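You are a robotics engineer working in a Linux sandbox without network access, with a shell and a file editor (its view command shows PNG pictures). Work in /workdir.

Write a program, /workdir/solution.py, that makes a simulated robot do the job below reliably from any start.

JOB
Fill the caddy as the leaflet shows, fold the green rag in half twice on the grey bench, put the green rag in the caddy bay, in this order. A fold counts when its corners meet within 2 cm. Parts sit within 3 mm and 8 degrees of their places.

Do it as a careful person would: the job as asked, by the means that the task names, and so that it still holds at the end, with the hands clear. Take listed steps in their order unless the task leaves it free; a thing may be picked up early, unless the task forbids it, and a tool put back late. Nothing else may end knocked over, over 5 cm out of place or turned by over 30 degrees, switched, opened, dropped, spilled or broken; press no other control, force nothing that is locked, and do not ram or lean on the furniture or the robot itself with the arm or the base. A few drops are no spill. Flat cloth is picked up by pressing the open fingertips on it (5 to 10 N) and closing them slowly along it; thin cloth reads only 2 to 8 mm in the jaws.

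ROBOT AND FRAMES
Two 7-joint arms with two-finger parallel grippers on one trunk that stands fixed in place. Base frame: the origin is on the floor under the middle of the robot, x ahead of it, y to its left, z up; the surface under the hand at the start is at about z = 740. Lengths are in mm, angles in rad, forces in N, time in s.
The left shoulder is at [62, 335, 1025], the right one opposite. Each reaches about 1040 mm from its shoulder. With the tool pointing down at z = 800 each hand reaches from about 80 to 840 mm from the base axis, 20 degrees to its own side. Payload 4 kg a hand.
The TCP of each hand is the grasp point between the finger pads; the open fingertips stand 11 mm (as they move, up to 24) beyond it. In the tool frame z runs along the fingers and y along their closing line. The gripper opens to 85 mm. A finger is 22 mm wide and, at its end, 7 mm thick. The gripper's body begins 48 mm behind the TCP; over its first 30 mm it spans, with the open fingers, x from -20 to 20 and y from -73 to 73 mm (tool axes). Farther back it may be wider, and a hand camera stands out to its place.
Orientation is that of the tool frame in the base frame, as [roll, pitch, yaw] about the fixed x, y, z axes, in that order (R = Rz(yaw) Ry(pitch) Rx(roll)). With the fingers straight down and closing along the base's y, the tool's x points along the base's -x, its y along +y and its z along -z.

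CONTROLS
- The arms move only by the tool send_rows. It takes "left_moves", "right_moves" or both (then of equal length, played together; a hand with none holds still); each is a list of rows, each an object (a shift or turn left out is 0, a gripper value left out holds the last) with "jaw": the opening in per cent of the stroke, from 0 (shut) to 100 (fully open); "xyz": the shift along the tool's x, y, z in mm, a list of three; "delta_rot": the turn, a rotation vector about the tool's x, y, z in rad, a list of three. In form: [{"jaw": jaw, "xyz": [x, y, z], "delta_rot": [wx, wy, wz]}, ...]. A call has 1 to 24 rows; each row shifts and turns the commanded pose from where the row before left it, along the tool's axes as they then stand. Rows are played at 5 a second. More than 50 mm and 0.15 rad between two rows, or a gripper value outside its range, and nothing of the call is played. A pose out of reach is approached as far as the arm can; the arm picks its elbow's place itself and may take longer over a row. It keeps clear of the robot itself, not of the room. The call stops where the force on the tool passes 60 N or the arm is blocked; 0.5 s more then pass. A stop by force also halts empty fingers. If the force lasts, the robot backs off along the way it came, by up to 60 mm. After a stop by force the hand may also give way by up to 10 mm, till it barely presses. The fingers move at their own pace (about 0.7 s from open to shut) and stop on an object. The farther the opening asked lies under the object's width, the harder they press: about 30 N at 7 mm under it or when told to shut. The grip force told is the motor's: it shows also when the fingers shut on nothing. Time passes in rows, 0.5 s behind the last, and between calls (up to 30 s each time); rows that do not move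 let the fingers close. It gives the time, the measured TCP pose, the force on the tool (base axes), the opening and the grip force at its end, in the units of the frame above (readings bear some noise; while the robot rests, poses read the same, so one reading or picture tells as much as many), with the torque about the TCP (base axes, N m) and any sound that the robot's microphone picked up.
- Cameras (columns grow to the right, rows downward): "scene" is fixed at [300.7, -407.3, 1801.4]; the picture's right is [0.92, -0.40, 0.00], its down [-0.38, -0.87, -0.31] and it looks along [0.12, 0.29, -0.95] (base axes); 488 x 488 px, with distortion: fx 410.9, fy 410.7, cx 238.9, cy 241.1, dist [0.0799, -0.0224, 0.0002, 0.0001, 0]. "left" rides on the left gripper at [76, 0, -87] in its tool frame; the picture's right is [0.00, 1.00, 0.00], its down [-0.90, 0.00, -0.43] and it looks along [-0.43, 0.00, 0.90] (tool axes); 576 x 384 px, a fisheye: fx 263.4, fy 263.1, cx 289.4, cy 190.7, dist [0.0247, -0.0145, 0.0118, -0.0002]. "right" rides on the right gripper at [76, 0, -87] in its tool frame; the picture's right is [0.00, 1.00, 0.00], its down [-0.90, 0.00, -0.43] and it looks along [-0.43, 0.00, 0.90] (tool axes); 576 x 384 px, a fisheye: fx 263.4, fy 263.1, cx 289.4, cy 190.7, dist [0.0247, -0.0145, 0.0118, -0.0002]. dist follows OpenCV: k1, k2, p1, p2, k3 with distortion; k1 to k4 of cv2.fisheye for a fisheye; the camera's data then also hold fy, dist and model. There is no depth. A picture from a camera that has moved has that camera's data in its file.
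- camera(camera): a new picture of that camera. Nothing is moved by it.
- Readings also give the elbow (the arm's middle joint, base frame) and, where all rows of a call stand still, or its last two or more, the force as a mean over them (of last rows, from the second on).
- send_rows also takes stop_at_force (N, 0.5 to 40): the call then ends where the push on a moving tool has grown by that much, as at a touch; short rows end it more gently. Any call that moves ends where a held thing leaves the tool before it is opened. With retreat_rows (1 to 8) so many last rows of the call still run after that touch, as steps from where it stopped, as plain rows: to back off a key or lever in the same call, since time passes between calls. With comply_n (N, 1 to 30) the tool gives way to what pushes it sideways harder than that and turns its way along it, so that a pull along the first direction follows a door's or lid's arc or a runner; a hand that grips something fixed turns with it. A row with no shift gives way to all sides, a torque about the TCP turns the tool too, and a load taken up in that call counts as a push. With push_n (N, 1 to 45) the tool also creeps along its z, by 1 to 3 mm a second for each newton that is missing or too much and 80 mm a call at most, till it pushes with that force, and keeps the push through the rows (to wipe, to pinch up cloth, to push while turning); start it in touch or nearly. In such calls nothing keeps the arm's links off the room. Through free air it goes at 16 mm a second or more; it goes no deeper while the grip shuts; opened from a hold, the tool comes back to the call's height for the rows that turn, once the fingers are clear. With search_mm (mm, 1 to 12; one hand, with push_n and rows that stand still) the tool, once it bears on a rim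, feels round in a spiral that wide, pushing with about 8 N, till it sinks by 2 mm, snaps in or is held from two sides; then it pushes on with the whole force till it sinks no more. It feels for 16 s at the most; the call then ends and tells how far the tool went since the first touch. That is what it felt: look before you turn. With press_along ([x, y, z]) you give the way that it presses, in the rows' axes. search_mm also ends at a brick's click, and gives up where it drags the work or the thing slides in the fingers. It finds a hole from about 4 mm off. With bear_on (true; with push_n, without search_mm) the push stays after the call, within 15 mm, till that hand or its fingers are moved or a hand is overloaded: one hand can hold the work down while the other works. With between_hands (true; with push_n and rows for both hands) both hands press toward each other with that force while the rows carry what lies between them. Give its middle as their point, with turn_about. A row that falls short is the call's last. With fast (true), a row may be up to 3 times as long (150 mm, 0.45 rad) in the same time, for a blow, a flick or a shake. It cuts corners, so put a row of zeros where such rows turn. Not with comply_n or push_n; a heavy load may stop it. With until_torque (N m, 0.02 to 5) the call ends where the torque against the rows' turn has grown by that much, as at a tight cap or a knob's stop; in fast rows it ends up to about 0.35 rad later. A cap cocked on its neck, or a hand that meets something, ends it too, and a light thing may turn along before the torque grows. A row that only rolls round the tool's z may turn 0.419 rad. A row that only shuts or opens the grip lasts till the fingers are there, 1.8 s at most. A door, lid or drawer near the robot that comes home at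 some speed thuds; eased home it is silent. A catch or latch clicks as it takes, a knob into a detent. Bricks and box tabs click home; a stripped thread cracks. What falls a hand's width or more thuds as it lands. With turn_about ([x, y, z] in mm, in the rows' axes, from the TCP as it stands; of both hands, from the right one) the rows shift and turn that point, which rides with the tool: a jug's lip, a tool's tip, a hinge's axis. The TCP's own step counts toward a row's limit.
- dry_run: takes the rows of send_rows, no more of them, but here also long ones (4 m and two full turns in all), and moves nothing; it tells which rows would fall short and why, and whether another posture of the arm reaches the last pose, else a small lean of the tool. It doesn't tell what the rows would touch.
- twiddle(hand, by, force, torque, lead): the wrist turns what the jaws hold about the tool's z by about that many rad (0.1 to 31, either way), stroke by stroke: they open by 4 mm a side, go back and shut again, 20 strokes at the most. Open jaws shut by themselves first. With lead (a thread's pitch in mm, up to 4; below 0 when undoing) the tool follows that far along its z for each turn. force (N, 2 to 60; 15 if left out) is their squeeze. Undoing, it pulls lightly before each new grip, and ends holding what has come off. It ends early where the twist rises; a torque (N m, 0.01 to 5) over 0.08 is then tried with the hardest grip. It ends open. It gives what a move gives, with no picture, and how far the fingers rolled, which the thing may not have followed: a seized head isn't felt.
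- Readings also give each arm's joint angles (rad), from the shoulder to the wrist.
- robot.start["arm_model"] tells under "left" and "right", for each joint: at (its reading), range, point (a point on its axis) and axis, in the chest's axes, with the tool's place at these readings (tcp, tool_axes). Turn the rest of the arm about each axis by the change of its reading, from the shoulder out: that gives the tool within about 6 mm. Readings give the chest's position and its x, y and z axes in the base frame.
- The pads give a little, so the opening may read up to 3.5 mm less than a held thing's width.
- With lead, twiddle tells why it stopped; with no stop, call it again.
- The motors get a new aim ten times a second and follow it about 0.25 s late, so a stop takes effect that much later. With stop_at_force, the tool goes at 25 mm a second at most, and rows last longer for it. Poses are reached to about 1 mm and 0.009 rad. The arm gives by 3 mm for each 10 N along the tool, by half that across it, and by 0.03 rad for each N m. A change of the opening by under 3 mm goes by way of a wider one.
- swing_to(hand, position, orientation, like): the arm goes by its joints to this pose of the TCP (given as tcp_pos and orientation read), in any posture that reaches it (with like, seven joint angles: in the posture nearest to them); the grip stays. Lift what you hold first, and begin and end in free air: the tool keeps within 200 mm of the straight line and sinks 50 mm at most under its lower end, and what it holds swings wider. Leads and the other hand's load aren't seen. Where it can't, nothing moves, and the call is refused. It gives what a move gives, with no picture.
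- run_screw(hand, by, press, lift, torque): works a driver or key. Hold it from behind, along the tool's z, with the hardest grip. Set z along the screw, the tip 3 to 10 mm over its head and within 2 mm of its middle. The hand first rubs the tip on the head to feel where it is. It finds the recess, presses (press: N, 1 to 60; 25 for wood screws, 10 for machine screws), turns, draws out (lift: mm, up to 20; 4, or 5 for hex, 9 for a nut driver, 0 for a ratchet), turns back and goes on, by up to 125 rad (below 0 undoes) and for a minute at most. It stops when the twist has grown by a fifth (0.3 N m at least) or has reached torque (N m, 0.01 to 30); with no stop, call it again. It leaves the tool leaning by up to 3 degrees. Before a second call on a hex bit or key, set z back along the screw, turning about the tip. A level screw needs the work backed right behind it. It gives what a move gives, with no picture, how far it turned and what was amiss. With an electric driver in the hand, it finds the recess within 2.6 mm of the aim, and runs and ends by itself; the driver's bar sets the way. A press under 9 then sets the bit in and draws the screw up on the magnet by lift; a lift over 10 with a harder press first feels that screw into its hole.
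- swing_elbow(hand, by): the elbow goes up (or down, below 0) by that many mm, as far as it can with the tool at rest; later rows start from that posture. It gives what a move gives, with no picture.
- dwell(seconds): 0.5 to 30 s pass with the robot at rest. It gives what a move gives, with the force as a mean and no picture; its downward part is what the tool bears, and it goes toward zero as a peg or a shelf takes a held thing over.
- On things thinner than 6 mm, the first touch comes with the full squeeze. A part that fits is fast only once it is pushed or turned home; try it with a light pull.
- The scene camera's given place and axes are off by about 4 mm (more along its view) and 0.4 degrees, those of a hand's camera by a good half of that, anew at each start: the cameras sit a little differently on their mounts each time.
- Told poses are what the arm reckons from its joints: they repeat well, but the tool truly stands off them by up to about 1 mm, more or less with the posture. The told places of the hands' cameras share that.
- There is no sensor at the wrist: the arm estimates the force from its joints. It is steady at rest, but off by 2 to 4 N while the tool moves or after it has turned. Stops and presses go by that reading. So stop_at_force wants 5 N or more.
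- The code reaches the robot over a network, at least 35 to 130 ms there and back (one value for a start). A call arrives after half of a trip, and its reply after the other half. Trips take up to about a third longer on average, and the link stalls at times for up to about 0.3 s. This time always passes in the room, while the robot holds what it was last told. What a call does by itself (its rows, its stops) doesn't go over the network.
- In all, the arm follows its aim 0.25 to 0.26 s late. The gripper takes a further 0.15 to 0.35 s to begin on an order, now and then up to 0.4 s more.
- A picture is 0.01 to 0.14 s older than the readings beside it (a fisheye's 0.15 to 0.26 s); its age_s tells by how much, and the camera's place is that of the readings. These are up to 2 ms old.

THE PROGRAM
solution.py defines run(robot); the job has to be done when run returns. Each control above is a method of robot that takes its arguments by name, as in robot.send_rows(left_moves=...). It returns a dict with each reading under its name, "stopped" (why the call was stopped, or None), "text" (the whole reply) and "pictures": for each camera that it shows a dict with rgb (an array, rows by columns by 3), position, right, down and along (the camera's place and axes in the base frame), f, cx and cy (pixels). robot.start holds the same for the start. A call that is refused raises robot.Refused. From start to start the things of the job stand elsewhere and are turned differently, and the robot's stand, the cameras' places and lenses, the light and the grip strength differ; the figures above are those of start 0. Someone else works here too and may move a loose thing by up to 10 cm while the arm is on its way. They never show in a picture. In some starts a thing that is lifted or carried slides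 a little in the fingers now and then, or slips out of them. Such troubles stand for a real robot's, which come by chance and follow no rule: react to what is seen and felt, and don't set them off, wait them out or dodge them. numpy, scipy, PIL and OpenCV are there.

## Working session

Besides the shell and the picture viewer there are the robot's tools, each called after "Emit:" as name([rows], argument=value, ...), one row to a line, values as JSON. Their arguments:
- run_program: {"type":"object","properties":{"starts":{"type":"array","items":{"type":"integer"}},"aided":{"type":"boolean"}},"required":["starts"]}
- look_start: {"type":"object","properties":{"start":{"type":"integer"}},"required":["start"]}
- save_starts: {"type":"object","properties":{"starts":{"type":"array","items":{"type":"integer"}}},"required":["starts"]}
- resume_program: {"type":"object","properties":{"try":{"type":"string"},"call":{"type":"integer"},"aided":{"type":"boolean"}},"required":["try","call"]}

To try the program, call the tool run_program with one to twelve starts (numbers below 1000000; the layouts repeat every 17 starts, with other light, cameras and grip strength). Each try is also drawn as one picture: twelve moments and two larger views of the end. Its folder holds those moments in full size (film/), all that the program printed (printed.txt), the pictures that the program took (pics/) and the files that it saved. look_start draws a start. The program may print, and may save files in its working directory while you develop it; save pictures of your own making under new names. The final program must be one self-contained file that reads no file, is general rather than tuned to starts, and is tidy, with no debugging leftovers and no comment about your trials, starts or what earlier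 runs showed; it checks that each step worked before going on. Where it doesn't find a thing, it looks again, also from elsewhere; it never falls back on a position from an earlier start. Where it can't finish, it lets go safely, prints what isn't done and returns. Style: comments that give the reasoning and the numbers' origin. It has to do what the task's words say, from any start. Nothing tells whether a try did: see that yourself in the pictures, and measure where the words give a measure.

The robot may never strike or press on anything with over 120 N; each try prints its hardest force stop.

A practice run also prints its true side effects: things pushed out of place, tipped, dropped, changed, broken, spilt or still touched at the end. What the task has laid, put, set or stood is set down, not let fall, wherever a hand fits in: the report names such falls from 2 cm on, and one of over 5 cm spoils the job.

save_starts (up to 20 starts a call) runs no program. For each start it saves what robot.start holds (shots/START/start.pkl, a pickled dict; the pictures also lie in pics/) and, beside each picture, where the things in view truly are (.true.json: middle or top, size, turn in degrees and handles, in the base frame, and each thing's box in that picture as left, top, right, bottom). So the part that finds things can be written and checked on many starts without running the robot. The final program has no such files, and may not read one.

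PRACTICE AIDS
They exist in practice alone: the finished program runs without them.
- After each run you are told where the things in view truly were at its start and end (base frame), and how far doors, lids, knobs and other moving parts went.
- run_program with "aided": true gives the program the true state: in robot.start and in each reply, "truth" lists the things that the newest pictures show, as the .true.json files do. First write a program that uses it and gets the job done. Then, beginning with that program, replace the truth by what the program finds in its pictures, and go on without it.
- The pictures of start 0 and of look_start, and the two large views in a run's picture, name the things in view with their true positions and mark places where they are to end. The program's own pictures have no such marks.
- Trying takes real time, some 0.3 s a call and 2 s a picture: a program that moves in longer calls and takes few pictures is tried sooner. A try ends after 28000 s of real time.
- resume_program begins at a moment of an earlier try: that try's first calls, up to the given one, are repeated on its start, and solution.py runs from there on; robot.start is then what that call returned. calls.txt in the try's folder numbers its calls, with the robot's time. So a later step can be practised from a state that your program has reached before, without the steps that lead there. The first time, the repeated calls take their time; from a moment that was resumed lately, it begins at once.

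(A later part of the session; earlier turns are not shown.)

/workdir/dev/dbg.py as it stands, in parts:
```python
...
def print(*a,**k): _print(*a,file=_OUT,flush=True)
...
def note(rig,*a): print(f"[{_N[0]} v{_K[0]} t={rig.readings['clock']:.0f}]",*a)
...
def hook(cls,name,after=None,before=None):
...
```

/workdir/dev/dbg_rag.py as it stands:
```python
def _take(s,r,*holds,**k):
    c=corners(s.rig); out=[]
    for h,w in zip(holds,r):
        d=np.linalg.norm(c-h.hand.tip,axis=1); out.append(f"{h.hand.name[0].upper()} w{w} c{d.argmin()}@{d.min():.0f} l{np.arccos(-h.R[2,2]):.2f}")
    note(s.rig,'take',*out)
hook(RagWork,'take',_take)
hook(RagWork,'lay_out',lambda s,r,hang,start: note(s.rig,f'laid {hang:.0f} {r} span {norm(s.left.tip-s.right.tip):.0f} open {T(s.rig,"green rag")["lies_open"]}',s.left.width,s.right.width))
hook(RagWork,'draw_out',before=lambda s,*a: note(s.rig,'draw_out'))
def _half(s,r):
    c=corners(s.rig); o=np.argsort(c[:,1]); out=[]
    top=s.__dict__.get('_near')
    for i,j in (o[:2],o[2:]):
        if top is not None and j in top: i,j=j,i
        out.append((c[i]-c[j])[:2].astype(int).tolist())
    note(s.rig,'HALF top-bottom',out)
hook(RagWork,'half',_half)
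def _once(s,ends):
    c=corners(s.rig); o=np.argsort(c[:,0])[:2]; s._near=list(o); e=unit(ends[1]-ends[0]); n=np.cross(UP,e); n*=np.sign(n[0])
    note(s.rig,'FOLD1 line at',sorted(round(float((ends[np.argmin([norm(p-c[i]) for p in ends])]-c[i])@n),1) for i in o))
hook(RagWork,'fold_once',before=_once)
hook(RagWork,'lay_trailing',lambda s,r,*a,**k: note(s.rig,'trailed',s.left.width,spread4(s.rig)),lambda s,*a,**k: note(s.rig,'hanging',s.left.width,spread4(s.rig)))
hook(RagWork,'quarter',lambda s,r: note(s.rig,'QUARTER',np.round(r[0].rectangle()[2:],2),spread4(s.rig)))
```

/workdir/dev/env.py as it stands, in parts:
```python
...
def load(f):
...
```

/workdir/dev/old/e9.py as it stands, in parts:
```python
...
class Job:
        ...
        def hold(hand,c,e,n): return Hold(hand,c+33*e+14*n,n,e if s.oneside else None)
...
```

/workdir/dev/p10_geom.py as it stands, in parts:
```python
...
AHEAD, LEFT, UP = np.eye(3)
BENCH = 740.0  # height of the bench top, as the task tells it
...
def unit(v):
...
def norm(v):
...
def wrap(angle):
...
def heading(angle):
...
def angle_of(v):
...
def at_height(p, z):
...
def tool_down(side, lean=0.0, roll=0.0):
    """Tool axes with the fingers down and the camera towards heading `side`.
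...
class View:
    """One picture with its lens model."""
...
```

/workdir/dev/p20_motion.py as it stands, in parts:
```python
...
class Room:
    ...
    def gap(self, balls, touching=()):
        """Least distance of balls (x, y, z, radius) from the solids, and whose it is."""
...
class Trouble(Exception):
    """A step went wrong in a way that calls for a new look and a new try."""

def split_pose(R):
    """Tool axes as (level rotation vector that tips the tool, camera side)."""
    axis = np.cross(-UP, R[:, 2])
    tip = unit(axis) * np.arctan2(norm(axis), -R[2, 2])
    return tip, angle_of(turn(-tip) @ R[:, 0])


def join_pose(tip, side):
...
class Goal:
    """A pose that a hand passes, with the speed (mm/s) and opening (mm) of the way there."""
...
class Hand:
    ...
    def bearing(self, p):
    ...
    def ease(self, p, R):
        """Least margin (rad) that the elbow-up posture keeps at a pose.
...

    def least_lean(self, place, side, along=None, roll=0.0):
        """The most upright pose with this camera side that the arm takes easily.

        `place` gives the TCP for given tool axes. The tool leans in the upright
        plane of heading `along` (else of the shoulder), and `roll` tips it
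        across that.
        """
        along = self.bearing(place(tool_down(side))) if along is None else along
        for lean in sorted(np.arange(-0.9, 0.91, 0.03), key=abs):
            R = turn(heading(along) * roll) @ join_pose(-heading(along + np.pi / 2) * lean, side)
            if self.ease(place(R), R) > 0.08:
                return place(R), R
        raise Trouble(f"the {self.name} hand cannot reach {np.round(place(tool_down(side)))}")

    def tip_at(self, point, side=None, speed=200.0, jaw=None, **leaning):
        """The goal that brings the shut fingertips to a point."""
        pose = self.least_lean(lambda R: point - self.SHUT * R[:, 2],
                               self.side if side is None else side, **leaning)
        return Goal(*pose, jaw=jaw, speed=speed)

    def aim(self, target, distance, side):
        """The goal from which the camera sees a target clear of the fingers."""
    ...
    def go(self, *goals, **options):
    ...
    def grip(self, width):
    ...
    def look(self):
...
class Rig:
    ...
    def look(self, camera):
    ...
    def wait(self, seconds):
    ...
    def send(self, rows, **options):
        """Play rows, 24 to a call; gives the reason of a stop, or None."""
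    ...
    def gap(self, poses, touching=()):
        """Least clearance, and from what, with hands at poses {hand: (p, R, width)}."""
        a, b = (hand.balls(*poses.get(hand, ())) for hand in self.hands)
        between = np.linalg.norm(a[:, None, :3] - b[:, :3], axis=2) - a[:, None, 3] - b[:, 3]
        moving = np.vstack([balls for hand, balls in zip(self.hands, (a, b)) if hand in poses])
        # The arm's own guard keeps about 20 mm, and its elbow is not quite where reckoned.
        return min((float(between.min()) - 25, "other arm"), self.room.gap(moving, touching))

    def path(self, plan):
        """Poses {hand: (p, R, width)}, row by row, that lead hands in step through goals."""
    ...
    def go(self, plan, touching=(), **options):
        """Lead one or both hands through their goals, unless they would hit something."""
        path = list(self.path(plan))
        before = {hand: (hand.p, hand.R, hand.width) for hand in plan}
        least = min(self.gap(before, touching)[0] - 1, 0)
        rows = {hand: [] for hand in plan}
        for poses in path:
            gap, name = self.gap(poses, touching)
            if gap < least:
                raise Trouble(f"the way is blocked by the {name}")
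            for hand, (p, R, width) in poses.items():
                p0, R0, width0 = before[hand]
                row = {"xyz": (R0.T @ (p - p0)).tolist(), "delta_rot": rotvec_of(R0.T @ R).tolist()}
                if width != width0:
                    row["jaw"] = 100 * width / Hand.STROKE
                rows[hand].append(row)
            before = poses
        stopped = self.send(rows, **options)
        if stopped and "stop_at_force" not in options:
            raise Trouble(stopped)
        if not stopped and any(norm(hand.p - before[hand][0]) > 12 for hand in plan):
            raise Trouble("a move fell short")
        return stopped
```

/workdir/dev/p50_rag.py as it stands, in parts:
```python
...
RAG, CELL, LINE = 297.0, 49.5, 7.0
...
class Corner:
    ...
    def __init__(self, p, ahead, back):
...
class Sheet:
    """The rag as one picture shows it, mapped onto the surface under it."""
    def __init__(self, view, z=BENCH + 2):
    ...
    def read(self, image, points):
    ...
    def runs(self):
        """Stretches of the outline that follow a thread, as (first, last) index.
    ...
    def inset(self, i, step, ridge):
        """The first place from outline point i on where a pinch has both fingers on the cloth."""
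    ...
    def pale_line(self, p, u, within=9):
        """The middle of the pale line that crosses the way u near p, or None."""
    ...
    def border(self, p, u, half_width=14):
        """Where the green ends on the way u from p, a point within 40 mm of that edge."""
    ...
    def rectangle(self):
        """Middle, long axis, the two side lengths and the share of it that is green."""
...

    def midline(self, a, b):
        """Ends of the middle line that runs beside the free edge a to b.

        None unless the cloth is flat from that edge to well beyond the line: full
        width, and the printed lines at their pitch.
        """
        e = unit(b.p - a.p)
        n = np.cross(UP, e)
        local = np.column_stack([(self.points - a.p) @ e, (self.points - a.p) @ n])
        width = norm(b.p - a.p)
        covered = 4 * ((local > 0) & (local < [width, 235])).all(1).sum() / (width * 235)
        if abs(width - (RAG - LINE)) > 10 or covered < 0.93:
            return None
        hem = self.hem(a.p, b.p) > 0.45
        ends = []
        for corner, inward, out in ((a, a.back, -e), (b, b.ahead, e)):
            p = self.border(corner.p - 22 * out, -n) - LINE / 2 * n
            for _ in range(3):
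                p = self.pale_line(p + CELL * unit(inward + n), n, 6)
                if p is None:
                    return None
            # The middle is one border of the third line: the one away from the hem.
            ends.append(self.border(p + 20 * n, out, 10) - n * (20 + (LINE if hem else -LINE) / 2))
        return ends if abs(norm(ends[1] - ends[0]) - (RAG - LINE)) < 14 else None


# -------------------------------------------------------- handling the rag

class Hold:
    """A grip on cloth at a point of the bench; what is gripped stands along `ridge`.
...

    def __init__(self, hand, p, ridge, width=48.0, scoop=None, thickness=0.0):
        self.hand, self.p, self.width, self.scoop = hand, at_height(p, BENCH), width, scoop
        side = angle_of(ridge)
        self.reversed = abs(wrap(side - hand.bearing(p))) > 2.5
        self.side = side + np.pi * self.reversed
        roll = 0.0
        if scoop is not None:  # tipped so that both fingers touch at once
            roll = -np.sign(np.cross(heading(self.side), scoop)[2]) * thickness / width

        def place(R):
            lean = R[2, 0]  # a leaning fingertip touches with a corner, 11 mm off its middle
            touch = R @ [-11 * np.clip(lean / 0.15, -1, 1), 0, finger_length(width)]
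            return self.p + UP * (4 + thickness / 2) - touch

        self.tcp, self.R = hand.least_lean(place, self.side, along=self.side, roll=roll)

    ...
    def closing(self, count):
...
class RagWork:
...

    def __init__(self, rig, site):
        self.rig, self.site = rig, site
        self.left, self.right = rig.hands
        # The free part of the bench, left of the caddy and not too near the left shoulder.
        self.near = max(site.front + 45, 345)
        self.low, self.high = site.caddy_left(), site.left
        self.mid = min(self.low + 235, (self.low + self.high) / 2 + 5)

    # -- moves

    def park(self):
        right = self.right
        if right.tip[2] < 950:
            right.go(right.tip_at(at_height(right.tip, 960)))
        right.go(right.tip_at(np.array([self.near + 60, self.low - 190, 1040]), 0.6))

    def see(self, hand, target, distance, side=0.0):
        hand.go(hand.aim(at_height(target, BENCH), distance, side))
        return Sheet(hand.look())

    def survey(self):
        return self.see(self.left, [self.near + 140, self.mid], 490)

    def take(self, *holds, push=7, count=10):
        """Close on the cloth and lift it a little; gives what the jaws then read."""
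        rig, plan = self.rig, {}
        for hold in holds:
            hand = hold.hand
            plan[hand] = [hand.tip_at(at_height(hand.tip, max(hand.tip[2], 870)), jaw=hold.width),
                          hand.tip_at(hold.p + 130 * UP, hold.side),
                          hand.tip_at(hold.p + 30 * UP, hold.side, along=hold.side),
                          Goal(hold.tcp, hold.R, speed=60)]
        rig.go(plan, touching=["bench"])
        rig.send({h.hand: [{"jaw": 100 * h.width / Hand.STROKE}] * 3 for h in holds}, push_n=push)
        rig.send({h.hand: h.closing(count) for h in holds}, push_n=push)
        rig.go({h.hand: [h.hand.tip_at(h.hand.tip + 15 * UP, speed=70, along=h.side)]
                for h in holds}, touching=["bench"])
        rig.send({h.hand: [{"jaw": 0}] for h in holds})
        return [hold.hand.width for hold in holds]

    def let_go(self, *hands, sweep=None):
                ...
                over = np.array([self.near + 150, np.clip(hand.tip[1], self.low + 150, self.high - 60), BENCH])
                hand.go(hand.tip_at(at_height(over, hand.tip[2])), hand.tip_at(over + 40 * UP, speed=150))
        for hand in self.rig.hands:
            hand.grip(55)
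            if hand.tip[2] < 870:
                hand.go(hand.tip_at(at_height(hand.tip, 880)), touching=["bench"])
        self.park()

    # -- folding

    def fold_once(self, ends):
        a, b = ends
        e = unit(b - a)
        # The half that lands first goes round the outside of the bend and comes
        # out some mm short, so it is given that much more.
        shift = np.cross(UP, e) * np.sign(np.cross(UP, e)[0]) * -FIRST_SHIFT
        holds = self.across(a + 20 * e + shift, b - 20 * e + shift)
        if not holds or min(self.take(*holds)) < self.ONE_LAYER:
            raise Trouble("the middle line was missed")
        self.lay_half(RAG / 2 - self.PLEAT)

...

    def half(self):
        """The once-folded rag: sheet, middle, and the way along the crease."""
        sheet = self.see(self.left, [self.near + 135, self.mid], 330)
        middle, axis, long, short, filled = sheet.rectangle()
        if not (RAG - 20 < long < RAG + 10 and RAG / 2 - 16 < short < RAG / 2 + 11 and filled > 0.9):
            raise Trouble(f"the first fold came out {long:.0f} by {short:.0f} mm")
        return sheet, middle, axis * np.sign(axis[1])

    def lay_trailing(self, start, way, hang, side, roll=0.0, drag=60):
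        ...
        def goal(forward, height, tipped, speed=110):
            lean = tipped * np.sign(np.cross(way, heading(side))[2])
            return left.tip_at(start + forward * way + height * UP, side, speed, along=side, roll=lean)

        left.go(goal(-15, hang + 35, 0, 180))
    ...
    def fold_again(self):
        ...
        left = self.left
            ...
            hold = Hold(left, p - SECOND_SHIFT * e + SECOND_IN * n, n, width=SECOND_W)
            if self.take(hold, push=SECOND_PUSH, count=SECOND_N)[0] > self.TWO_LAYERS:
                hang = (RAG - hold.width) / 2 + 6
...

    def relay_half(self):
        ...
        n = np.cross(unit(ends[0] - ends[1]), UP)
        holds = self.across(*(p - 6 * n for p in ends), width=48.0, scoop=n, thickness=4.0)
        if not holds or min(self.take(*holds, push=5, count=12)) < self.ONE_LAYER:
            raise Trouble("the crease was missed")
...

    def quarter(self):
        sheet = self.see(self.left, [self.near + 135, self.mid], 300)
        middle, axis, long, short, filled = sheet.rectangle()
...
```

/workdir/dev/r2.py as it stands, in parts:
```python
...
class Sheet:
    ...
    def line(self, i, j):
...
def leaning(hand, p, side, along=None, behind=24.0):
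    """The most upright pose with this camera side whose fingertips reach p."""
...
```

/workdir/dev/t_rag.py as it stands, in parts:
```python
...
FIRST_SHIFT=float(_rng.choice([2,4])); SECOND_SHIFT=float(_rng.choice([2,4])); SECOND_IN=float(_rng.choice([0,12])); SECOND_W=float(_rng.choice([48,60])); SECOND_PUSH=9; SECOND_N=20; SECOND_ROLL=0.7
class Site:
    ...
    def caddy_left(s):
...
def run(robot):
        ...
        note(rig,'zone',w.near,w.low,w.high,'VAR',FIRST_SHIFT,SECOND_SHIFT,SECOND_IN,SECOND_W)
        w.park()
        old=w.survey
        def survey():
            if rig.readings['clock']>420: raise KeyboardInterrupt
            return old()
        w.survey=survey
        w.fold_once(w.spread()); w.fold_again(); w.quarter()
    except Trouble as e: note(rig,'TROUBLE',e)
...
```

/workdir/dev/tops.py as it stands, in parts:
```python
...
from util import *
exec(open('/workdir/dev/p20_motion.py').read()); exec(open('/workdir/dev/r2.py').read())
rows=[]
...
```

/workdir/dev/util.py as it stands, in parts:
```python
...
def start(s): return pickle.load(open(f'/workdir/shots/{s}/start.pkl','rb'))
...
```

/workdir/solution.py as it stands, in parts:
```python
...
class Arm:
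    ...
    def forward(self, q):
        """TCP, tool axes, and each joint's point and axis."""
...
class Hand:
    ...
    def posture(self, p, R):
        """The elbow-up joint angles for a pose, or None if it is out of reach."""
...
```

View /workdir/tmp/a.png

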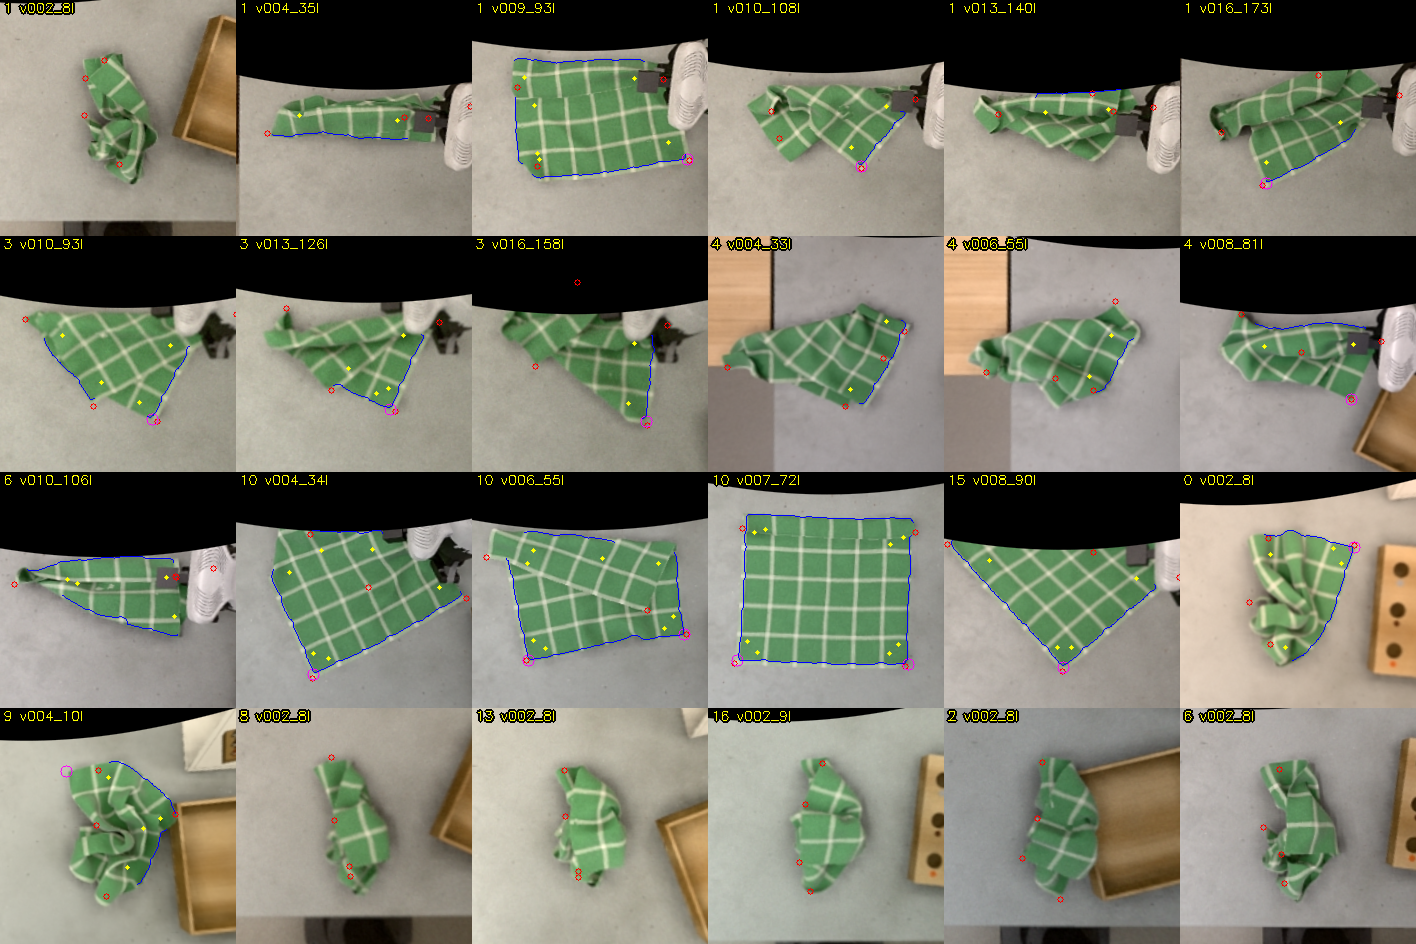

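```bash
cd /workdir; python3 - <<'EOF'
s=open('dev/p20_motion.py').read()
old=s[s.index('    def least_lean'):s.index('    def tip_at')]
new='''    def least_lean(self, place, side, along=None, tilt=np.zeros(3)):
        """The most upright pose with this camera side that the arm takes easily.

        `place` gives the TCP for given tool axes. The tool is tipped by `tilt`
        and leans in the upright plane of heading `along` (else of the shoulder).
        """
        along = self.bearing(place(tool_down(side))) if along is None else along
        for lean in sorted(np.arange(-0.9, 0.91, 0.03), key=abs):
            R = join_pose(tilt + toward(heading(along), lean), side)
            if self.ease(place(R), R) > 0.08:
                return place(R), R
        raise Blocked(f"the {self.name} hand cannot reach {np.round(place(tool_down(side)))}")

'''
s=s.replace(old,new)
s=s.replace('''def split_pose(R):''','''class Blocked(Trouble):
    """A move cannot be made; nothing has moved."""


def toward(way, angle):
    """The level rotation vector that tips fingers which point down towards a way."""
    return np.cross(way, UP) * angle


def split_pose(R):''')
s=s.replace('''        # The arm's own guard keeps about 20 mm, and its elbow is not quite where reckoned.
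        return min((float(between.min()) - 25, "other arm"), self.room.gap(moving, touching))''','''        return min((float(between.min()) - 10, "other arm"), self.room.gap(moving, touching))''')
s=s.replace('raise Trouble(f"the way is blocked by the {name}")','raise Blocked(f"the way is blocked by the {name}")')
s=s.replace('''norm(hand.p - before[hand][0]) > 12''','''norm(hand.p - before[hand][0]) > 25''')
open('dev/p20_motion.py','w').write(s)

s=open('dev/p50_rag.py').read()
a=s.index('    def midline(self'); b=s.index('# -------------------------------------------------------- handling')
s=s[:a]+'''    def midline(self, first, last):
        """Ends of the middle line that runs beside a stretch of the outline.

        None unless that is a whole free edge and the cloth is flat to well beyond
        the line: full width, and the printed lines at their pitch.
        """
        edge = self.along(np.arange(first + 8, last - 7))
        e = unit(edge[-20:].mean(0) - edge[:20].mean(0))
        n = np.cross(UP, e)
        local = (self.points - edge.mean(0)) @ np.column_stack([e, n])
        low, high = np.percentile(local[(local[:, 1] > 20) & (local[:, 1] < 200), 0], [0.5, 99.5])
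        covered = ((local > [low, 0]) & (local < [high, 235])).all(1).sum() * 4 / ((high - low) * 235)
        if abs(high - low - (RAG - LINE)) > 13 or covered < 0.93 or last - first < 125:
            return None
        a, b = (edge.mean(0) + x * e for x in (low, high))
        hem = self.hem(a, b) > 0.45
        ends = []
        for corner, out in ((a, -e), (b, e)):
            p = self.border(corner - 27 * out, -n) - LINE / 2 * n
            for _ in range(3):
                p = self.pale_line(p + CELL * n, n, 6)
                if p is None:
                    return None
            # The middle is one border of the third line: the one away from the hem.
            ends.append(self.border(p + 20 * n, out, 10) - n * (20 + (LINE if hem else -LINE) / 2))
        return ends if abs(norm(ends[1] - ends[0]) - (RAG - LINE)) < 14 else None


'''+s[b:]
s=s.replace('''    def __init__(self, hand, p, ridge, width=48.0, scoop=None, thickness=0.0):''','''    def __init__(self, hand, p, ridge, width=48.0, tilt=np.zeros(3), scoop=None, thickness=0.0):''')
s=s.replace('''        self.reversed = abs(wrap(side - hand.bearing(p))) > 2.5
        self.side = side + np.pi * self.reversed
        roll = 0.0
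        if scoop is not None:  # tipped so that both fingers touch at once
            roll = -np.sign(np.cross(heading(self.side), scoop)[2]) * thickness / width
''','''        self.side = side + np.pi * (abs(wrap(side - hand.bearing(p))) > 2.5)
        if scoop is not None:  # tipped so that both fingers touch at once
            tilt = tilt + toward(-scoop, thickness / width)
        self.leaning = {"along": self.side, "tilt": tilt}
''')
s=s.replace("hand.least_lean(place, self.side, along=self.side, roll=roll)","hand.least_lean(place, self.side, **self.leaning)")
a=s.index('    def __init__(self, rig, site):'); b=s.index('    # -- folding')
s=s[:a]+'''    def __init__(self, rig, site):
        self.rig, self.site = rig, site
        self.left, self.right = rig.hands
        # The free part of the bench, left of the caddy and not too near the left shoulder.
        self.near = max(site.front + 45, 345)
        self.low, self.high = site.caddy_left(), site.left
        self.mid = min(self.low + 235, (self.low + self.high) / 2 + 5)

    # -- moves

    def away(self, hand):
        """The goal that takes the right hand out of the left one's view."""
        return hand.tip_at(np.array([self.near + 60, self.low - 170, 1050]), 0.6)

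    def see(self, x, distance):
        """Look down on the free part of the bench with the left hand's camera."""
        left, right = self.left, self.right
        view = left.aim(np.array([self.near + x, self.mid, BENCH]), distance, 0.0)
        self.rig.go({hand: [hand.tip_at(at_height(hand.tip, max(hand.tip[2], 930)), jaw=60), goal]
                     for hand, goal in ((left, view), (right, self.away(right)))}, touching=["bench"])
        self.rig.wait(0.5)
        return Sheet(left.look())

    def take(self, *holds, push=7, count=10):
        """Close on the cloth and lift it a little; gives the least that the jaws then read."""
        rig = self.rig
        rig.go({h.hand: [h.hand.tip_at(h.p + 220 * UP, h.side, jaw=h.width, tilt=h.leaning["tilt"]),
                         h.hand.tip_at(h.p + 30 * UP, h.side, **h.leaning),
                         Goal(h.tcp, h.R, speed=60)] for h in holds}, touching=["bench"])
        rig.send({h.hand: [{"jaw": 100 * h.width / Hand.STROKE}] * 3 for h in holds}, push_n=push)
        rig.send({h.hand: h.closing(count) for h in holds}, push_n=push)
        self.rise([h.hand for h in holds], 18, 70)
        rig.send({h.hand: [{"jaw": 0}] for h in holds})
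        return min(hold.hand.width for hold in holds)

    def rise(self, hands, by, speed=150):
        self.rig.go({hand: [Goal(hand.p + by * UP, speed=speed)] for hand in hands}, touching=["bench"])

    def let_go(self, *hands, sweep=None):
        """Open and rise; a sweep first tips the standing crease over."""
        self.rig.send({hand: [{"jaw": 30 if sweep is not None else 45}] for hand in hands})
        shift = 2 * UP + (0 if sweep is None else 40 * sweep)
        self.rig.go({hand: [Goal(hand.p + shift, speed=80), Goal(hand.p + shift + 70 * UP)]
                     for hand in hands}, touching=["bench"])

    def shake(self, *hands):
        """Jerk what hangs, so that folds which cling by friction drop."""
        steps = [-110 * UP, 110 * UP] * 3 + [0 * UP]
        self.rig.send({hand: [{"xyz": (hand.R.T @ step).tolist()} for step in steps] for hand in hands},
                      fast=True)

    @staticmethod
    def apart(span):
        """The lean that keeps the hands' bodies clear of each other at a span."""
        return float(np.interp(span, [90, 200], [0.36, 0.0]))

    def abreast(self, span, *places):
        """Both hands, `span` apart across the robot, through (x, height, speed)."""
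        mid = max(self.mid, self.low + 60 + span / 2)
        self.rig.go({hand: [hand.tip_at(np.array([x, mid + way * span / 2, BENCH + z]), np.pi / 2, speed,
                                        tilt=toward(-way * LEFT, self.apart(span)))
                            for x, z, speed in places]
                     for hand, way in ((self.left, 1), (self.right, -1))}, touching=["bench"])

    def lay_out(self, hang, start, shake=False):
        """Lift what both hands hold, draw it taut and lay it down trailing.

        The hands go forward a little faster than down, so that the lower edge
        is drawn back flat as it lands.
        """
        rig, left, right = self.rig, self.left, self.right
        span = norm(left.tip - right.tip) - 10
        self.rise(rig.hands, 70)
        self.abreast(span, (start + 70 * shake, hang + 55 + 80 * shake, 180))
        pull = [{"xyz": (left.R.T @ LEFT * 10).tolist()}] * int((390 - span) / 10 + 1)
        taut = rig.send({left: pull}, stop_at_force=5.5)
        span = norm(left.tip - right.tip) - 7
        if not taut or min(left.width, right.width) < 0.6:
            raise Trouble("the rag slipped")
        if shake:
            self.abreast(span - 10, (start + 70, hang + 135, 150))
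            self.shake(left, right)
        self.abreast(span, (start - 15, hang + 40, 150))
        rig.wait(1.0)
        self.abreast(span, (start - 5, hang + 15, 120), (start + hang + 30, 13, 120))

    def on_bench(self, p):
        return p[0] > self.site.front + 25 and p[1] < self.high - 25

    def across(self, a, b, **kind):
        """Holds for both hands at two points, with the ridge on their line."""
        a, b = sorted((a, b), key=lambda p: -p[1])
        e, lean = unit(a - b), self.apart(norm(a - b))
        if e[1] < 0.45 or norm(a - b) < 90 or not (self.on_bench(a) and self.on_bench(b)):
            raise Blocked("the two places do not suit the hands")
        return (Hold(self.left, a, e, tilt=toward(-e, lean), **kind),
                Hold(self.right, b, e, tilt=toward(e, lean), **kind))

    # -- spreading

    def draw_out(self, sheet, attempt):
        """Hang the heap from one of its ends and lay it out across the robot."""
        left = self.left
        ways = [heading(2.4 * (attempt + k)) for k in range(8)]  # a new end each time
        for p, inward in map(sheet.end, ways):
            with contextlib.suppress(Blocked):
                if self.on_bench(p + 32 * inward):
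                    width = self.take(Hold(left, p + 32 * inward, inward))
                    break
        else:
            raise Trouble("no end of the rag can be taken")
        if width < self.ONE_LAYER:
            raise Trouble("the pinch missed the rag")
        # The rag hangs up to 350 mm long; on a narrow bench it is laid askew.
        way = heading(np.arcsin(np.clip((self.high - self.low - 80) / 350, 0.5, 0.98)))
        end = np.array([self.near + 50 + 340 * way[0], min(self.mid + 160, self.high - 50), BENCH])
        over = np.array([self.near + 110, self.mid, BENCH + 450])
        left.go(left.tip_at(left.tip + 30 * UP + 30 * unit(over - left.tip), speed=100),
                left.tip_at(at_height(over, 940)), left.tip_at(over, angle_of(way)), touching=["bench"])
        self.shake(left)
        left.go(left.tip_at(end - 330 * way + 375 * UP))
        self.rig.wait(0.8)
        left.go(left.tip_at(end - 310 * way + 310 * UP), left.tip_at(end + 25 * UP, speed=150))
        self.let_go(left)

    def choices(self, sheet):
        """Pairs of places to hang the rag from, the best first, with a mark.

        Hung from one thread, the cloth falls into square flaps and shows a whole
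        edge; hung from a whole edge, it is flat.
        """
        corners, found = sheet.corners(), []
        for first, last in sheet.runs():
            ends = sheet.along([first, last])
            e = unit(ends[1] - ends[0])
            a, b = sheet.inset(first, 1, e), sheet.inset(last, -1, e)
            if a is not None and b is not None:
                own = sum(norm(corner.p - end) < 15 for corner in corners for end in ends)
                found.append(((b - a) @ e + 60 * own, a, b))
        for angle in (1.57, 1.1, 2.0):
            (p, u), (q, v) = sheet.end(heading(angle)), sheet.end(-heading(angle))
            if norm(p - q) > 200:
                found.append((110 + norm(p - q) / 20, p + 34 * u, q + 34 * v))
        return sorted(found, key=lambda choice: -choice[0])

    def rehang(self, sheet, least):
        """Hang the rag from the best two places that the hands can take, if any."""
        for mark, a, b in self.choices(sheet):
            if mark > least:
                try:
                    width = self.take(*self.across(a, b))
                except Blocked:
                    continue
                if width < self.ONE_LAYER:
                    raise Trouble("a pinch missed the rag")
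                self.lay_out(245, self.near, shake=True)
                self.let_go(self.left, self.right)
                return mark
        return None

    def spread(self):
        """Work the rag flat; gives the holds on its middle line."""
        vain = 0
        for attempt in range(30):
            try:
                sheet = self.see(165, 510)
                for run in sheet.runs():
                    ends = run[1] - run[0] > 125 and sheet.midline(*run)
                    if ends:
                        with contextlib.suppress(Blocked):
                            return self.middle_holds(*ends)
                # Three hangings in a row that bared no long edge: start afresh.
                mark = self.rehang(sheet, 100 if vain < 3 else 200)
                if mark is None:
                    self.draw_out(sheet, attempt)
                vain = vain + 1 if mark is not None and mark < 200 else 0
            except Trouble as trouble:
                self.recover(trouble)
        raise Trouble("the rag could not be spread")

    def recover(self, trouble):
        """Set down whatever the hands hold, on the free part of the bench."""
        print("rag:", trouble)
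        rig = self.rig
        high = [hand for hand in rig.hands if 0.5 < hand.width < 15 and hand.tip[2] > BENCH + 60]
        for hand in rig.hands:
            if hand not in high:
                hand.grip(45)
        with contextlib.suppress(Trouble):
            if len(high) == 2:
                self.abreast(norm(self.left.tip - self.right.tip) - 10, (self.near + 230, 20, 150))
            elif high:
                hand, way = high[0], high[0] is self.left
                down = np.array([self.near + 200, self.mid + (90 if way else -90), BENCH + 30])
                hand.go(hand.tip_at(at_height(down, hand.tip[2]) - 120 * AHEAD), hand.tip_at(down, speed=150))
        for hand in high:
            hand.grip(45)

'''+s[b:]
a=s.index('    def fold_once'); b=s.index('    def half(self)')
s=s[:a]+'''    def middle_holds(self, a, b):
        e = unit(b - a)
        # The half that lands first goes round the outside of the bend and comes
        # out some mm short, so it is given that much more.
        shift = np.cross(UP, e) * np.sign(np.cross(UP, e)[0]) * -FIRST_SHIFT
        return self.across(a + 20 * e + shift, b - 20 * e + shift)

    def fold_once(self, holds):
        if self.take(*holds) < self.ONE_LAYER:
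            raise Trouble("the middle line was missed")
        self.lay_half(RAG / 2 - self.PLEAT)

    def lay_half(self, hang):
        self.lay_out(hang, self.near + 30)
        self.let_go(self.left, self.right, sweep=AHEAD)

'''+s[b:]
s=s.replace("self.see(self.left, [self.near + 135, self.mid], 330)","self.see(135, 330)").replace("self.see(self.left, [self.near + 135, self.mid], 300)","self.see(135, 300)")
s=s.replace('''            lean = tipped * np.sign(np.cross(way, heading(side))[2])
            return left.tip_at(start + forward * way + height * UP, side, speed, along=side, roll=lean)''','''            return left.tip_at(start + forward * way + height * UP, side, speed, along=side,
                               tilt=toward(-way, tipped))''')
s=s.replace("count=SECOND_N)[0] >","count=SECOND_N) >").replace("if not holds or min(self.take(*holds, push=5, count=12)) <","if self.take(*holds, push=5, count=12) <")
s=s.replace('''        holds = self.across(*(p - 6 * n for p in ends), width=48.0, scoop=n, thickness=4.0)''','''        holds = self.across(*(p - 6 * n for p in ends), scoop=n, thickness=4.0)''')
open('dev/p50_rag.py','w').write(s)

s=open('dev/dbg_rag.py').read()
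s=s.replace('''    for h,w in zip(holds,r):
''','''    for h in holds:
        w=h.hand.width
''')
s=s.replace('''lambda s,r,hang,start: note(s.rig,f'laid {hang:.0f} {r} span''','''lambda s,r,hang,start,**k: note(s.rig,f'laid z{(corners(s.rig)[:,2]-740).astype(int).tolist()} span''')
a=s.index('def _once'); b=s.index("hook(RagWork,'lay_trailing'")
s=s[:a]+'''def _once(s,holds):
    ends=[h.p for h in holds]
    c=corners(s.rig); o=np.argsort(c[:,0])[:2]; s._near=list(o); e=unit(ends[1]-ends[0]); n=np.cross(UP,e); n*=np.sign(n[0])
    note(s.rig,'FOLD1 line at',sorted(round(float((ends[np.argmin([norm(p-c[i]) for p in ends])]-c[i])@n),1) for i in o),'z',(c[:,2]-740).astype(int).tolist())
hook(RagWork,'fold_once',before=_once)
def _hang(s,hands):
    c=corners(s.rig); return np.sort(hands[0].tip[2]-c[:,2]).astype(int).tolist()
def _sh0(s,*hands): s.rig.wait(0.6); s._h0=_hang(s,hands)
def _sh1(s,r,*hands): s.rig.wait(0.6); note(s.rig,'  shake',s._h0,_hang(s,hands))
hook(RagWork,'shake',_sh1,_sh0)
hook(RagWork,'rehang',lambda s,r,sheet,least: r is not None and note(s.rig,'  was mark',round(r),'of',[round(c[0]) for c in s.choices(sheet)][:3]))
'''+s[b:]
s=s.replace("note(s.rig,'HALF top-bottom',out)","note(s.rig,'HALF top-bottom',out,'z',(c[:,2]-740).astype(int).tolist(),np.round(r[0].rectangle()[2:],2))")
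open('dev/dbg_rag.py','w').write(s)
s=open('dev/t_rag.py').read()
s=s.replace('''        w.park()
        old=w.survey
        def survey():
            if rig.readings['clock']>420: raise KeyboardInterrupt
            return old()
        w.survey=survey
''','''        old=w.see
        def see(x,d):
            sheet=old(x,d)
            if rig.readings['clock']>400 and d>400: raise KeyboardInterrupt
            return sheet
        w.see=see
''')
open('dev/t_rag.py','w').write(s)
EOF
cat > tmp/chk.py <<'EOF'
import sys; sys.path.insert(0,'/workdir/dev')
from env import *
for f in ['025_start10/v007_72l.pkl','025_start10/v006_55l.pkl','025_start1/v009_93l.pkl','016_start15/v1.pkl']:
    x=pickle.load(open('/workdir/runs/'+f,'rb')); s=Sheet(View(x[0] if isinstance(x,tuple) else x)); print(f,[(r[1]-r[0],s.midline(*r)) for r in s.runs() if r[1]-r[0]>125])
EOF
python3 tmp/chk.py; dev/mk.sh p10_geom.py p20_motion.py p50_rag.py dbg.py dbg_rag.py t_rag.py; python3 -m pyflakes solution.py 2>&1 | head
```

```text
025_start10/v007_72l.pkl [(np.int64(149), [array([526.9, 331.5, 742. ]), array([520.6,  52.3, 742. ])]), (np.int64(146), None)]
025_start10/v006_55l.pkl [(np.int64(142), None)]
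025_start1/v009_93l.pkl [(np.int64(136), None)]
016_start15/v1.pkl [(np.int64(145), None), (np.int64(150), [array([572.9, 371. , 742. ]), array([565.6,  86.9, 742. ])]), (np.int64(126), None)]
python3.13: No module named pyflakes
```

```bash
cd /workdir; cat > dev/fake.py <<'EOF'
import sys,os,pickle,glob,numpy as np
sys.path.insert(0,'/workdir/dev'); import util
from scipy.spatial.transform import Rotation
class FakeRobot:
    """kinematics only; pictures come from a list of saved files"""
    class Refused(Exception): pass
    def __init__(s,ns,k,pics):
        s.ns=ns; s.start=util.start(k); s.truth=[t for t in pickle.load(open('/workdir/tmp/lay.pkl','rb'))[k].values()]; s.start['truth']=s.truth
        s.r={k:v for k,v in s.start.items() if k!='pictures'}; s.pics=list(pics); s.rig=ns['Rig'](s); s.held=2.6
    def out(s,**k): return {**s.r,'stopped':None,'text':'','pictures':{},**k}
    def dwell(s,seconds): s.r['clock']+=seconds; return s.out()
    def swing_to(s,hand,position,orientation,like): s.r[hand+'_joint angles']=like; return s.out()
    def camera(s,camera):
        x=pickle.load(open(s.pics.pop(0) if len(s.pics)>1 else s.pics[0],'rb')); 
        if isinstance(x,tuple): s.r['truth']=x[1]+[t for t in s.truth if t['name'] not in [a['name'] for a in x[1]]]
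        return s.out(pictures={camera:x[0] if isinstance(x,tuple) else x})
    def send_rows(s,stop_at_force=None,fast=False,**a):
        for h in s.rig.hands:
            rows=a.get(h.name+'_moves') or []; n=h.name; assert len(rows)<=24
            if stop_at_force: rows=rows[:2]
            p=np.array(s.r[n+'_tcp_pos']); R=Rotation.from_euler('xyz',s.r[n+'_orientation']).as_matrix(); q=np.array(s.r[n+'_joint angles'])
            for row in rows:
                d=np.array(row.get('xyz',[0,0,0.])); w=np.array(row.get('delta_rot',[0,0,0.])); assert np.linalg.norm(d)<=50*(1+2*fast) and np.linalg.norm(w)<=.15*(1+2*fast),row
                p=p+R@d; R=R@Rotation.from_rotvec(w).as_matrix()
                if 'jaw' in row: assert 0<=row['jaw']<=100; s.r[n+'_gripper_width']=max(row['jaw']*.85,s.held)
            if rows:
                q2=h.posture(p,R); q=q if q2 is None else q2
                s.r.update({n+'_tcp_pos':p.tolist(),n+'_orientation':Rotation.from_matrix(R).as_euler('xyz').tolist(),n+'_joint angles':q.tolist(),n+'_elbow':h.arm.forward(q)[2][3].tolist()})
        s.r['clock']+=.2*max(len(a.get(k) or []) for k in('left_moves','right_moves'))+.5
        return s.out(stopped='as was asked' if stop_at_force else None)
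def go(k,pics):
    os.makedirs('/workdir/tmp/fk',exist_ok=True); os.chdir('/workdir/tmp/fk'); ns={}
    exec(compile(open('/workdir/solution.py').read(),'/workdir/solution.py','exec'),ns)
    ns['run'](FakeRobot(ns,k,[glob.glob('/workdir/runs/'+p+'*')[0] for p in pics])); print(open('out.txt').read())
if __name__=='__main__': go(int(sys.argv[1]),sys.argv[2:])
EOF
python3 -c "
import pickle;x=pickle.load(open('tmp/lay.pkl','rb'));print(type(x),list(x[10])[:20] if isinstance(x[10],dict) else x[10][:2])"
time python3 dev/fake.py 10 025_start10/v001 025_start10/v002 025_start3/v010 025_start3/v013 025_start10/v006 025_start10/v007 025_start10/v008 025_start10/v008 2>&1 | cut -c1-200 | head -50
```

```text
<class 'dict'> ['paint caddy', 'orange dropper bottle', 'brown dropper bottle', 'grey dropper bottle', 'yellow pigment jar', 'white rinsing cup', 'red stippling brush', 'green rag', 'grey bench', 'caddy bay', 'bottle board', 'paint caddy leaflet']
  !1 ["arm_model: {'left': {'at': [0.59254, 0.86394, -0.37402, 0.61767, 0.28466, 1.69018, 2.33385], 'range': [[-3.05433, 3.05433], [-2.19911, 2.19911], [-3.05433, 3.05433], [0.03491, 2.53073], [-3.054
  !2 ["arm_model: {'left': {'at': [0.59254, 0.86394, -0.37402, 0.61767, 0.28466, 1.69018, 2.33385], 'range': [[-3.05433, 3.05433], [-2.19911, 2.19911], [-3.05433, 3.05433], [0.03491, 2.53073], [-3.054
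  !3 ["arm_model: {'left': {'at': [0.59254, 0.86394, -0.37402, 0.61767, 0.28466, 1.69018, 2.33385], 'range': [[-3.05433, 3.05433], [-2.19911, 2.19911], [-3.05433, 3.05433], [0.03491, 2.53073], [-3.054
  !4 ["arm_model: {'left': {'at': [0.59254, 0.86394, -0.37402, 0.61767, 0.28466, 1.69018, 2.33385], 'range': [[-3.05433, 3.05433], [-2.19911, 2.19911], [-3.05433, 3.05433], [0.03491, 2.53073], [-3.054
[5 v1 t=12] zone 345 -32.99657021659823 400.0 VAR 4.0 2.0 0.0 48.0
  !6 ["arm_model: {'left': {'at': [0.59254, 0.86394, -0.37402, 0.61767, 0.28466, 1.69018, 2.33385], 'range': [[-3.05433, 3.05433], [-2.19911, 2.19911], [-3.05433, 3.05433], [0.03491, 2.53073], [-3.054
[8 v2 t=15] draw_out
  !9 ["arm_model: {'left': {'at': [0.59254, 0.86394, -0.37402, 0.61767, 0.28466, 1.69018, 2.33385], 'range': [[-3.05433, 3.05433], [-2.19911, 2.19911], [-3.05433, 3.05433], [0.03491, 2.53073], [-3.054
  !10 ["arm_model: {'left': {'at': [0.59254, 0.86394, -0.37402, 0.61767, 0.28466, 1.69018, 2.33385], 'range': [[-3.05433, 3.05433], [-2.19911, 2.19911], [-3.05433, 3.05433], [0.03491, 2.53073], [-3.05
  !11 ["arm_model: {'left': {'at': [0.59254, 0.86394, -0.37402, 0.61767, 0.28466, 1.69018, 2.33385], 'range': [[-3.05433, 3.05433], [-2.19911, 2.19911], [-3.05433, 3.05433], [0.03491, 2.53073], [-3.05
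  !12 ["arm_model: {'left': {'at': [0.59254, 0.86394, -0.37402, 0.61767, 0.28466, 1.69018, 2.33385], 'range': [[-3.05433, 3.05433], [-2.19911, 2.19911], [-3.05433, 3.05433], [0.03491, 2.53073], [-3.05
  !13 ["arm_model: {'left': {'at': [0.59254, 0.86394, -0.37402, 0.61767, 0.28466, 1.69018, 2.33385], 'range': [[-3.05433, 3.05433], [-2.19911, 2.19911], [-3.05433, 3.05433], [0.03491, 2.53073], [-3.05
[13 v2 t=24] take L w2.6 c3@31 l0.00
  !14 ["arm_model: {'left': {'at': [0.59254, 0.86394, -0.37402, 0.61767, 0.28466, 1.69018, 2.33385], 'range': [[-3.05433, 3.05433], [-2.19911, 2.19911], [-3.05433, 3.05433], [0.03491, 2.53073], [-3.05
  !16 ["arm_model: {'left': {'at': [0.59254, 0.86394, -0.37402, 0.61767, 0.28466, 1.69018, 2.33385], 'range': [[-3.05433, 3.05433], [-2.19911, 2.19911], [-3.05433, 3.05433], [0.03491, 2.53073], [-3.05
[17 v2 t=31]   shake [400, 449, 449, 449] [400, 449, 449, 449]
  !18 ["arm_model: {'left': {'at': [0.59254, 0.86394, -0.37402, 0.61767, 0.28466, 1.69018, 2.33385], 'range': [[-3.05433, 3.05433], [-2.19911, 2.19911], [-3.05433, 3.05433], [0.03491, 2.53073], [-3.05
  !20 ["arm_model: {'left': {'at': [0.59254, 0.86394, -0.37402, 0.61767, 0.28466, 1.69018, 2.33385], 'range': [[-3.05433, 3.05433], [-2.19911, 2.19911], [-3.05433, 3.05433], [0.03491, 2.53073], [-3.05
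  !21 ["arm_model: {'left': {'at': [0.59254, 0.86394, -0.37402, 0.61767, 0.28466, 1.69018, 2.33385], 'range': [[-3.05433, 3.05433], [-2.19911, 2.19911], [-3.05433, 3.05433], [0.03491, 2.53073], [-3.05
  !22 ["arm_model: {'left': {'at': [0.59254, 0.86394, -0.37402, 0.61767, 0.28466, 1.69018, 2.33385], 'range': [[-3.05433, 3.05433], [-2.19911, 2.19911], [-3.05433, 3.05433], [0.03491, 2.53073], [-3.05
  !23 ["arm_model: {'left': {'at': [0.59254, 0.86394, -0.37402, 0.61767, 0.28466, 1.69018, 2.33385], 'range': [[-3.05433, 3.05433], [-2.19911, 2.19911], [-3.05433, 3.05433], [0.03491, 2.53073], [-3.05
  !26 ["arm_model: {'left': {'at': [0.59254, 0.86394, -0.37402, 0.61767, 0.28466, 1.69018, 2.33385], 'range': [[-3.05433, 3.05433], [-2.19911, 2.19911], [-3.05433, 3.05433], [0.03491, 2.53073], [-3.05
  !27 ["arm_model: {'left': {'at': [0.59254, 0.86394, -0.37402, 0.61767, 0.28466, 1.69018, 2.33385], 'range': [[-3.05433, 3.05433], [-2.19911, 2.19911], [-3.05433, 3.05433], [0.03491, 2.53073], [-3.05
  !28 ["arm_model: {'left': {'at': [0.59254, 0.86394, -0.37402, 0.61767, 0.28466, 1.69018, 2.33385], 'range': [[-3.05433, 3.05433], [-2.19911, 2.19911], [-3.05433, 3.05433], [0.03491, 2.53073], [-3.05
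  !29 ["arm_model: {'left': {'at': [0.59254, 0.86394, -0.37402, 0.61767, 0.28466, 1.69018, 2.33385], 'range': [[-3.05433, 3.05433], [-2.19911, 2.19911], [-3.05433, 3.05433], [0.03491, 2.53073], [-3.05
  !30 ["arm_model: {'left': {'at': [0.59254, 0.86394, -0.37402, 0.61767, 0.28466, 1.69018, 2.33385], 'range': [[-3.05433, 3.05433], [-2.19911, 2.19911], [-3.05433, 3.05433], [0.03491, 2.53073], [-3.05
[30 v3 t=53] take L w2.6 c2@34 l0.00 R w2.6 c0@90 l0.00
  !31 ["arm_model: {'left': {'at': [0.59254, 0.86394, -0.37402, 0.61767, 0.28466, 1.69018, 2.33385], 'range': [[-3.05433, 3.05433], [-2.19911, 2.19911], [-3.05433, 3.05433], [0.03491, 2.53073], [-3.05
  !32 ["arm_model: {'left': {'at': [0.59254, 0.86394, -0.37402, 0.61767, 0.28466, 1.69018, 2.33385], 'range': [[-3.05433, 3.05433], [-2.19911, 2.19911], [-3.05433, 3.05433], [0.03491, 2.53073], [-3.05
  !33 ["arm_model: {'left': {'at': [0.59254, 0.86394, -0.37402, 0.61767, 0.28466, 1.69018, 2.33385], 'range': [[-3.05433, 3.05433], [-2.19911, 2.19911], [-3.05433, 3.05433], [0.03491, 2.53073], [-3.05
  !34 ["arm_model: {'left': {'at': [0.59254, 0.86394, -0.37402, 0.61767, 0.28466, 1.69018, 2.33385], 'range': [[-3.05433, 3.05433], [-2.19911, 2.19911], [-3.05433, 3.05433], [0.03491, 2.53073], [-3.05
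  !36 ["arm_model: {'left': {'at': [0.59254, 0.86394, -0.37402, 0.61767, 0.28466, 1.69018, 2.33385], 'range': [[-3.05433, 3.05433], [-2.19911, 2.19911], [-3.05433, 3.05433], [0.03491, 2.53073], [-3.05
[37 v3 t=65]   shake [362, 369, 379, 379] [362, 369, 379, 379]
  !38 ["arm_model: {'left': {'at': [0.59254, 0.86394, -0.37402, 0.61767, 0.28466, 1.69018, 2.33385], 'range': [[-3.05433, 3.05433], [-2.19911, 2.19911], [-3.05433, 3.05433], [0.03491, 2.53073], [-3.05
  !40 ["arm_model: {'left': {'at': [0.59254, 0.86394, -0.37402, 0.61767, 0.28466, 1.69018, 2.33385], 'range': [[-3.05433, 3.05433], [-2.19911, 2.19911], [-3.05433, 3.05433], [0.03491, 2.53073], [-3.05
[40 v3 t=72] laid z[18, 1, 11, 1] span 243 open 0.44 2.6 2.6
  !41 ["arm_model: {'left': {'at': [0.59254, 0.86394, -0.37402, 0.61767, 0.28466, 1.69018, 2.33385], 'range': [[-3.05433, 3.05433], [-2.19911, 2.19911], [-3.05433, 3.05433], [0.03491, 2.53073], [-3.05
  !42 ["arm_model: {'left': {'at': [0.59254, 0.86394, -0.37402, 0.61767, 0.28466, 1.69018, 2.33385], 'range': [[-3.05433, 3.05433], [-2.19911, 2.19911], [-3.05433, 3.05433], [0.03491, 2.53073], [-3.05
[42 v3 t=73]   was mark 125 of [170, 125, 125]
  !43 ["arm_model: {'left': {'at': [0.59254, 0.86394, -0.37402, 0.61767, 0.28466, 1.69018, 2.33385], 'range': [[-3.05433, 3.05433], [-2.19911, 2.19911], [-3.05433, 3.05433], [0.03491, 2.53073], [-3.05
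  !46 ["arm_model: {'left': {'at': [0.59254, 0.86394, -0.37402, 0.61767, 0.28466, 1.69018, 2.33385], 'range': [[-3.05433, 3.05433], [-2.19911, 2.19911], [-3.05433, 3.05433], [0.03491, 2.53073], [-3.05
  !47 ["arm_model: {'left': {'at': [0.59254, 0.86394, -0.37402, 0.61767, 0.28466, 1.69018, 2.33385], 'range': [[-3.05433, 3.05433], [-2.19911, 2.19911], [-3.05433, 3.05433], [0.03491, 2.53073], [-3.05
  !48 ["arm_model: {'left': {'at': [0.59254, 0.86394, -0.37402, 0.61767, 0.28466, 1.69018, 2.33385], 'range': [[-3.05433, 3.05433], [-2.19911, 2.19911], [-3.05433, 3.05433], [0.03491, 2.53073], [-3.05
  !49 ["arm_model: {'left': {'at': [0.59254, 0.86394, -0.37402, 0.61767, 0.28466, 1.69018, 2.33385], 'range': [[-3.05433, 3.05433], [-2.19911, 2.19911], [-3.05433, 3.05433], [0.03491, 2.53073], [-3.05
  !50 ["arm_model: {'left': {'at': [0.59254, 0.86394, -0.37402, 0.61767, 0.28466, 1.69018, 2.33385], 'range': [[-3.05433, 3.05433], [-2.19911, 2.19911], [-3.05433, 3.05433], [0.03491, 2.53073], [-3.05
[50 v4 t=88] take L w2.6 c2@47 l0.00 R w2.6 c0@73 l0.03
  !51 ["arm_model: {'left': {'at': [0.59254, 0.86394, -0.37402, 0.61767, 0.28466, 1.69018, 2.33385], 'range': [[-3.05433, 3.05433], [-2.19911, 2.19911], [-3.05433, 3.05433], [0.03491, 2.53073], [-3.05
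  !52 ["arm_model: {'left': {'at': [0.59254, 0.86394, -0.37402, 0.61767, 0.28466, 1.69018, 2.33385], 'range': [[-3.05433, 3.05433], [-2.19911, 2.19911], [-3.05433, 3.05433], [0.03491, 2.53073], [-3.05
  !53 ["arm_model: {'left': {'at': [0.59254, 0.86394, -0.37402, 0.61767, 0.28466, 1.69018, 2.33385], 'range': [[-3.05433, 3.05433], [-2.19911, 2.19911], [-3.05433, 3.05433], [0.03491, 2.53073], [-3.05
  !54 ["arm_model: {'left': {'at': [0.59254, 0.86394, -0.37402, 0.61767, 0.28466, 1.69018, 2.33385], 'range': [[-3.05433, 3.05433], [-2.19911, 2.19911], [-3.05433, 3.05433], [0.03491, 2.53073], [-3.05
real	0m10.668s
user	0m9.668s
sys	0m1.280s
```

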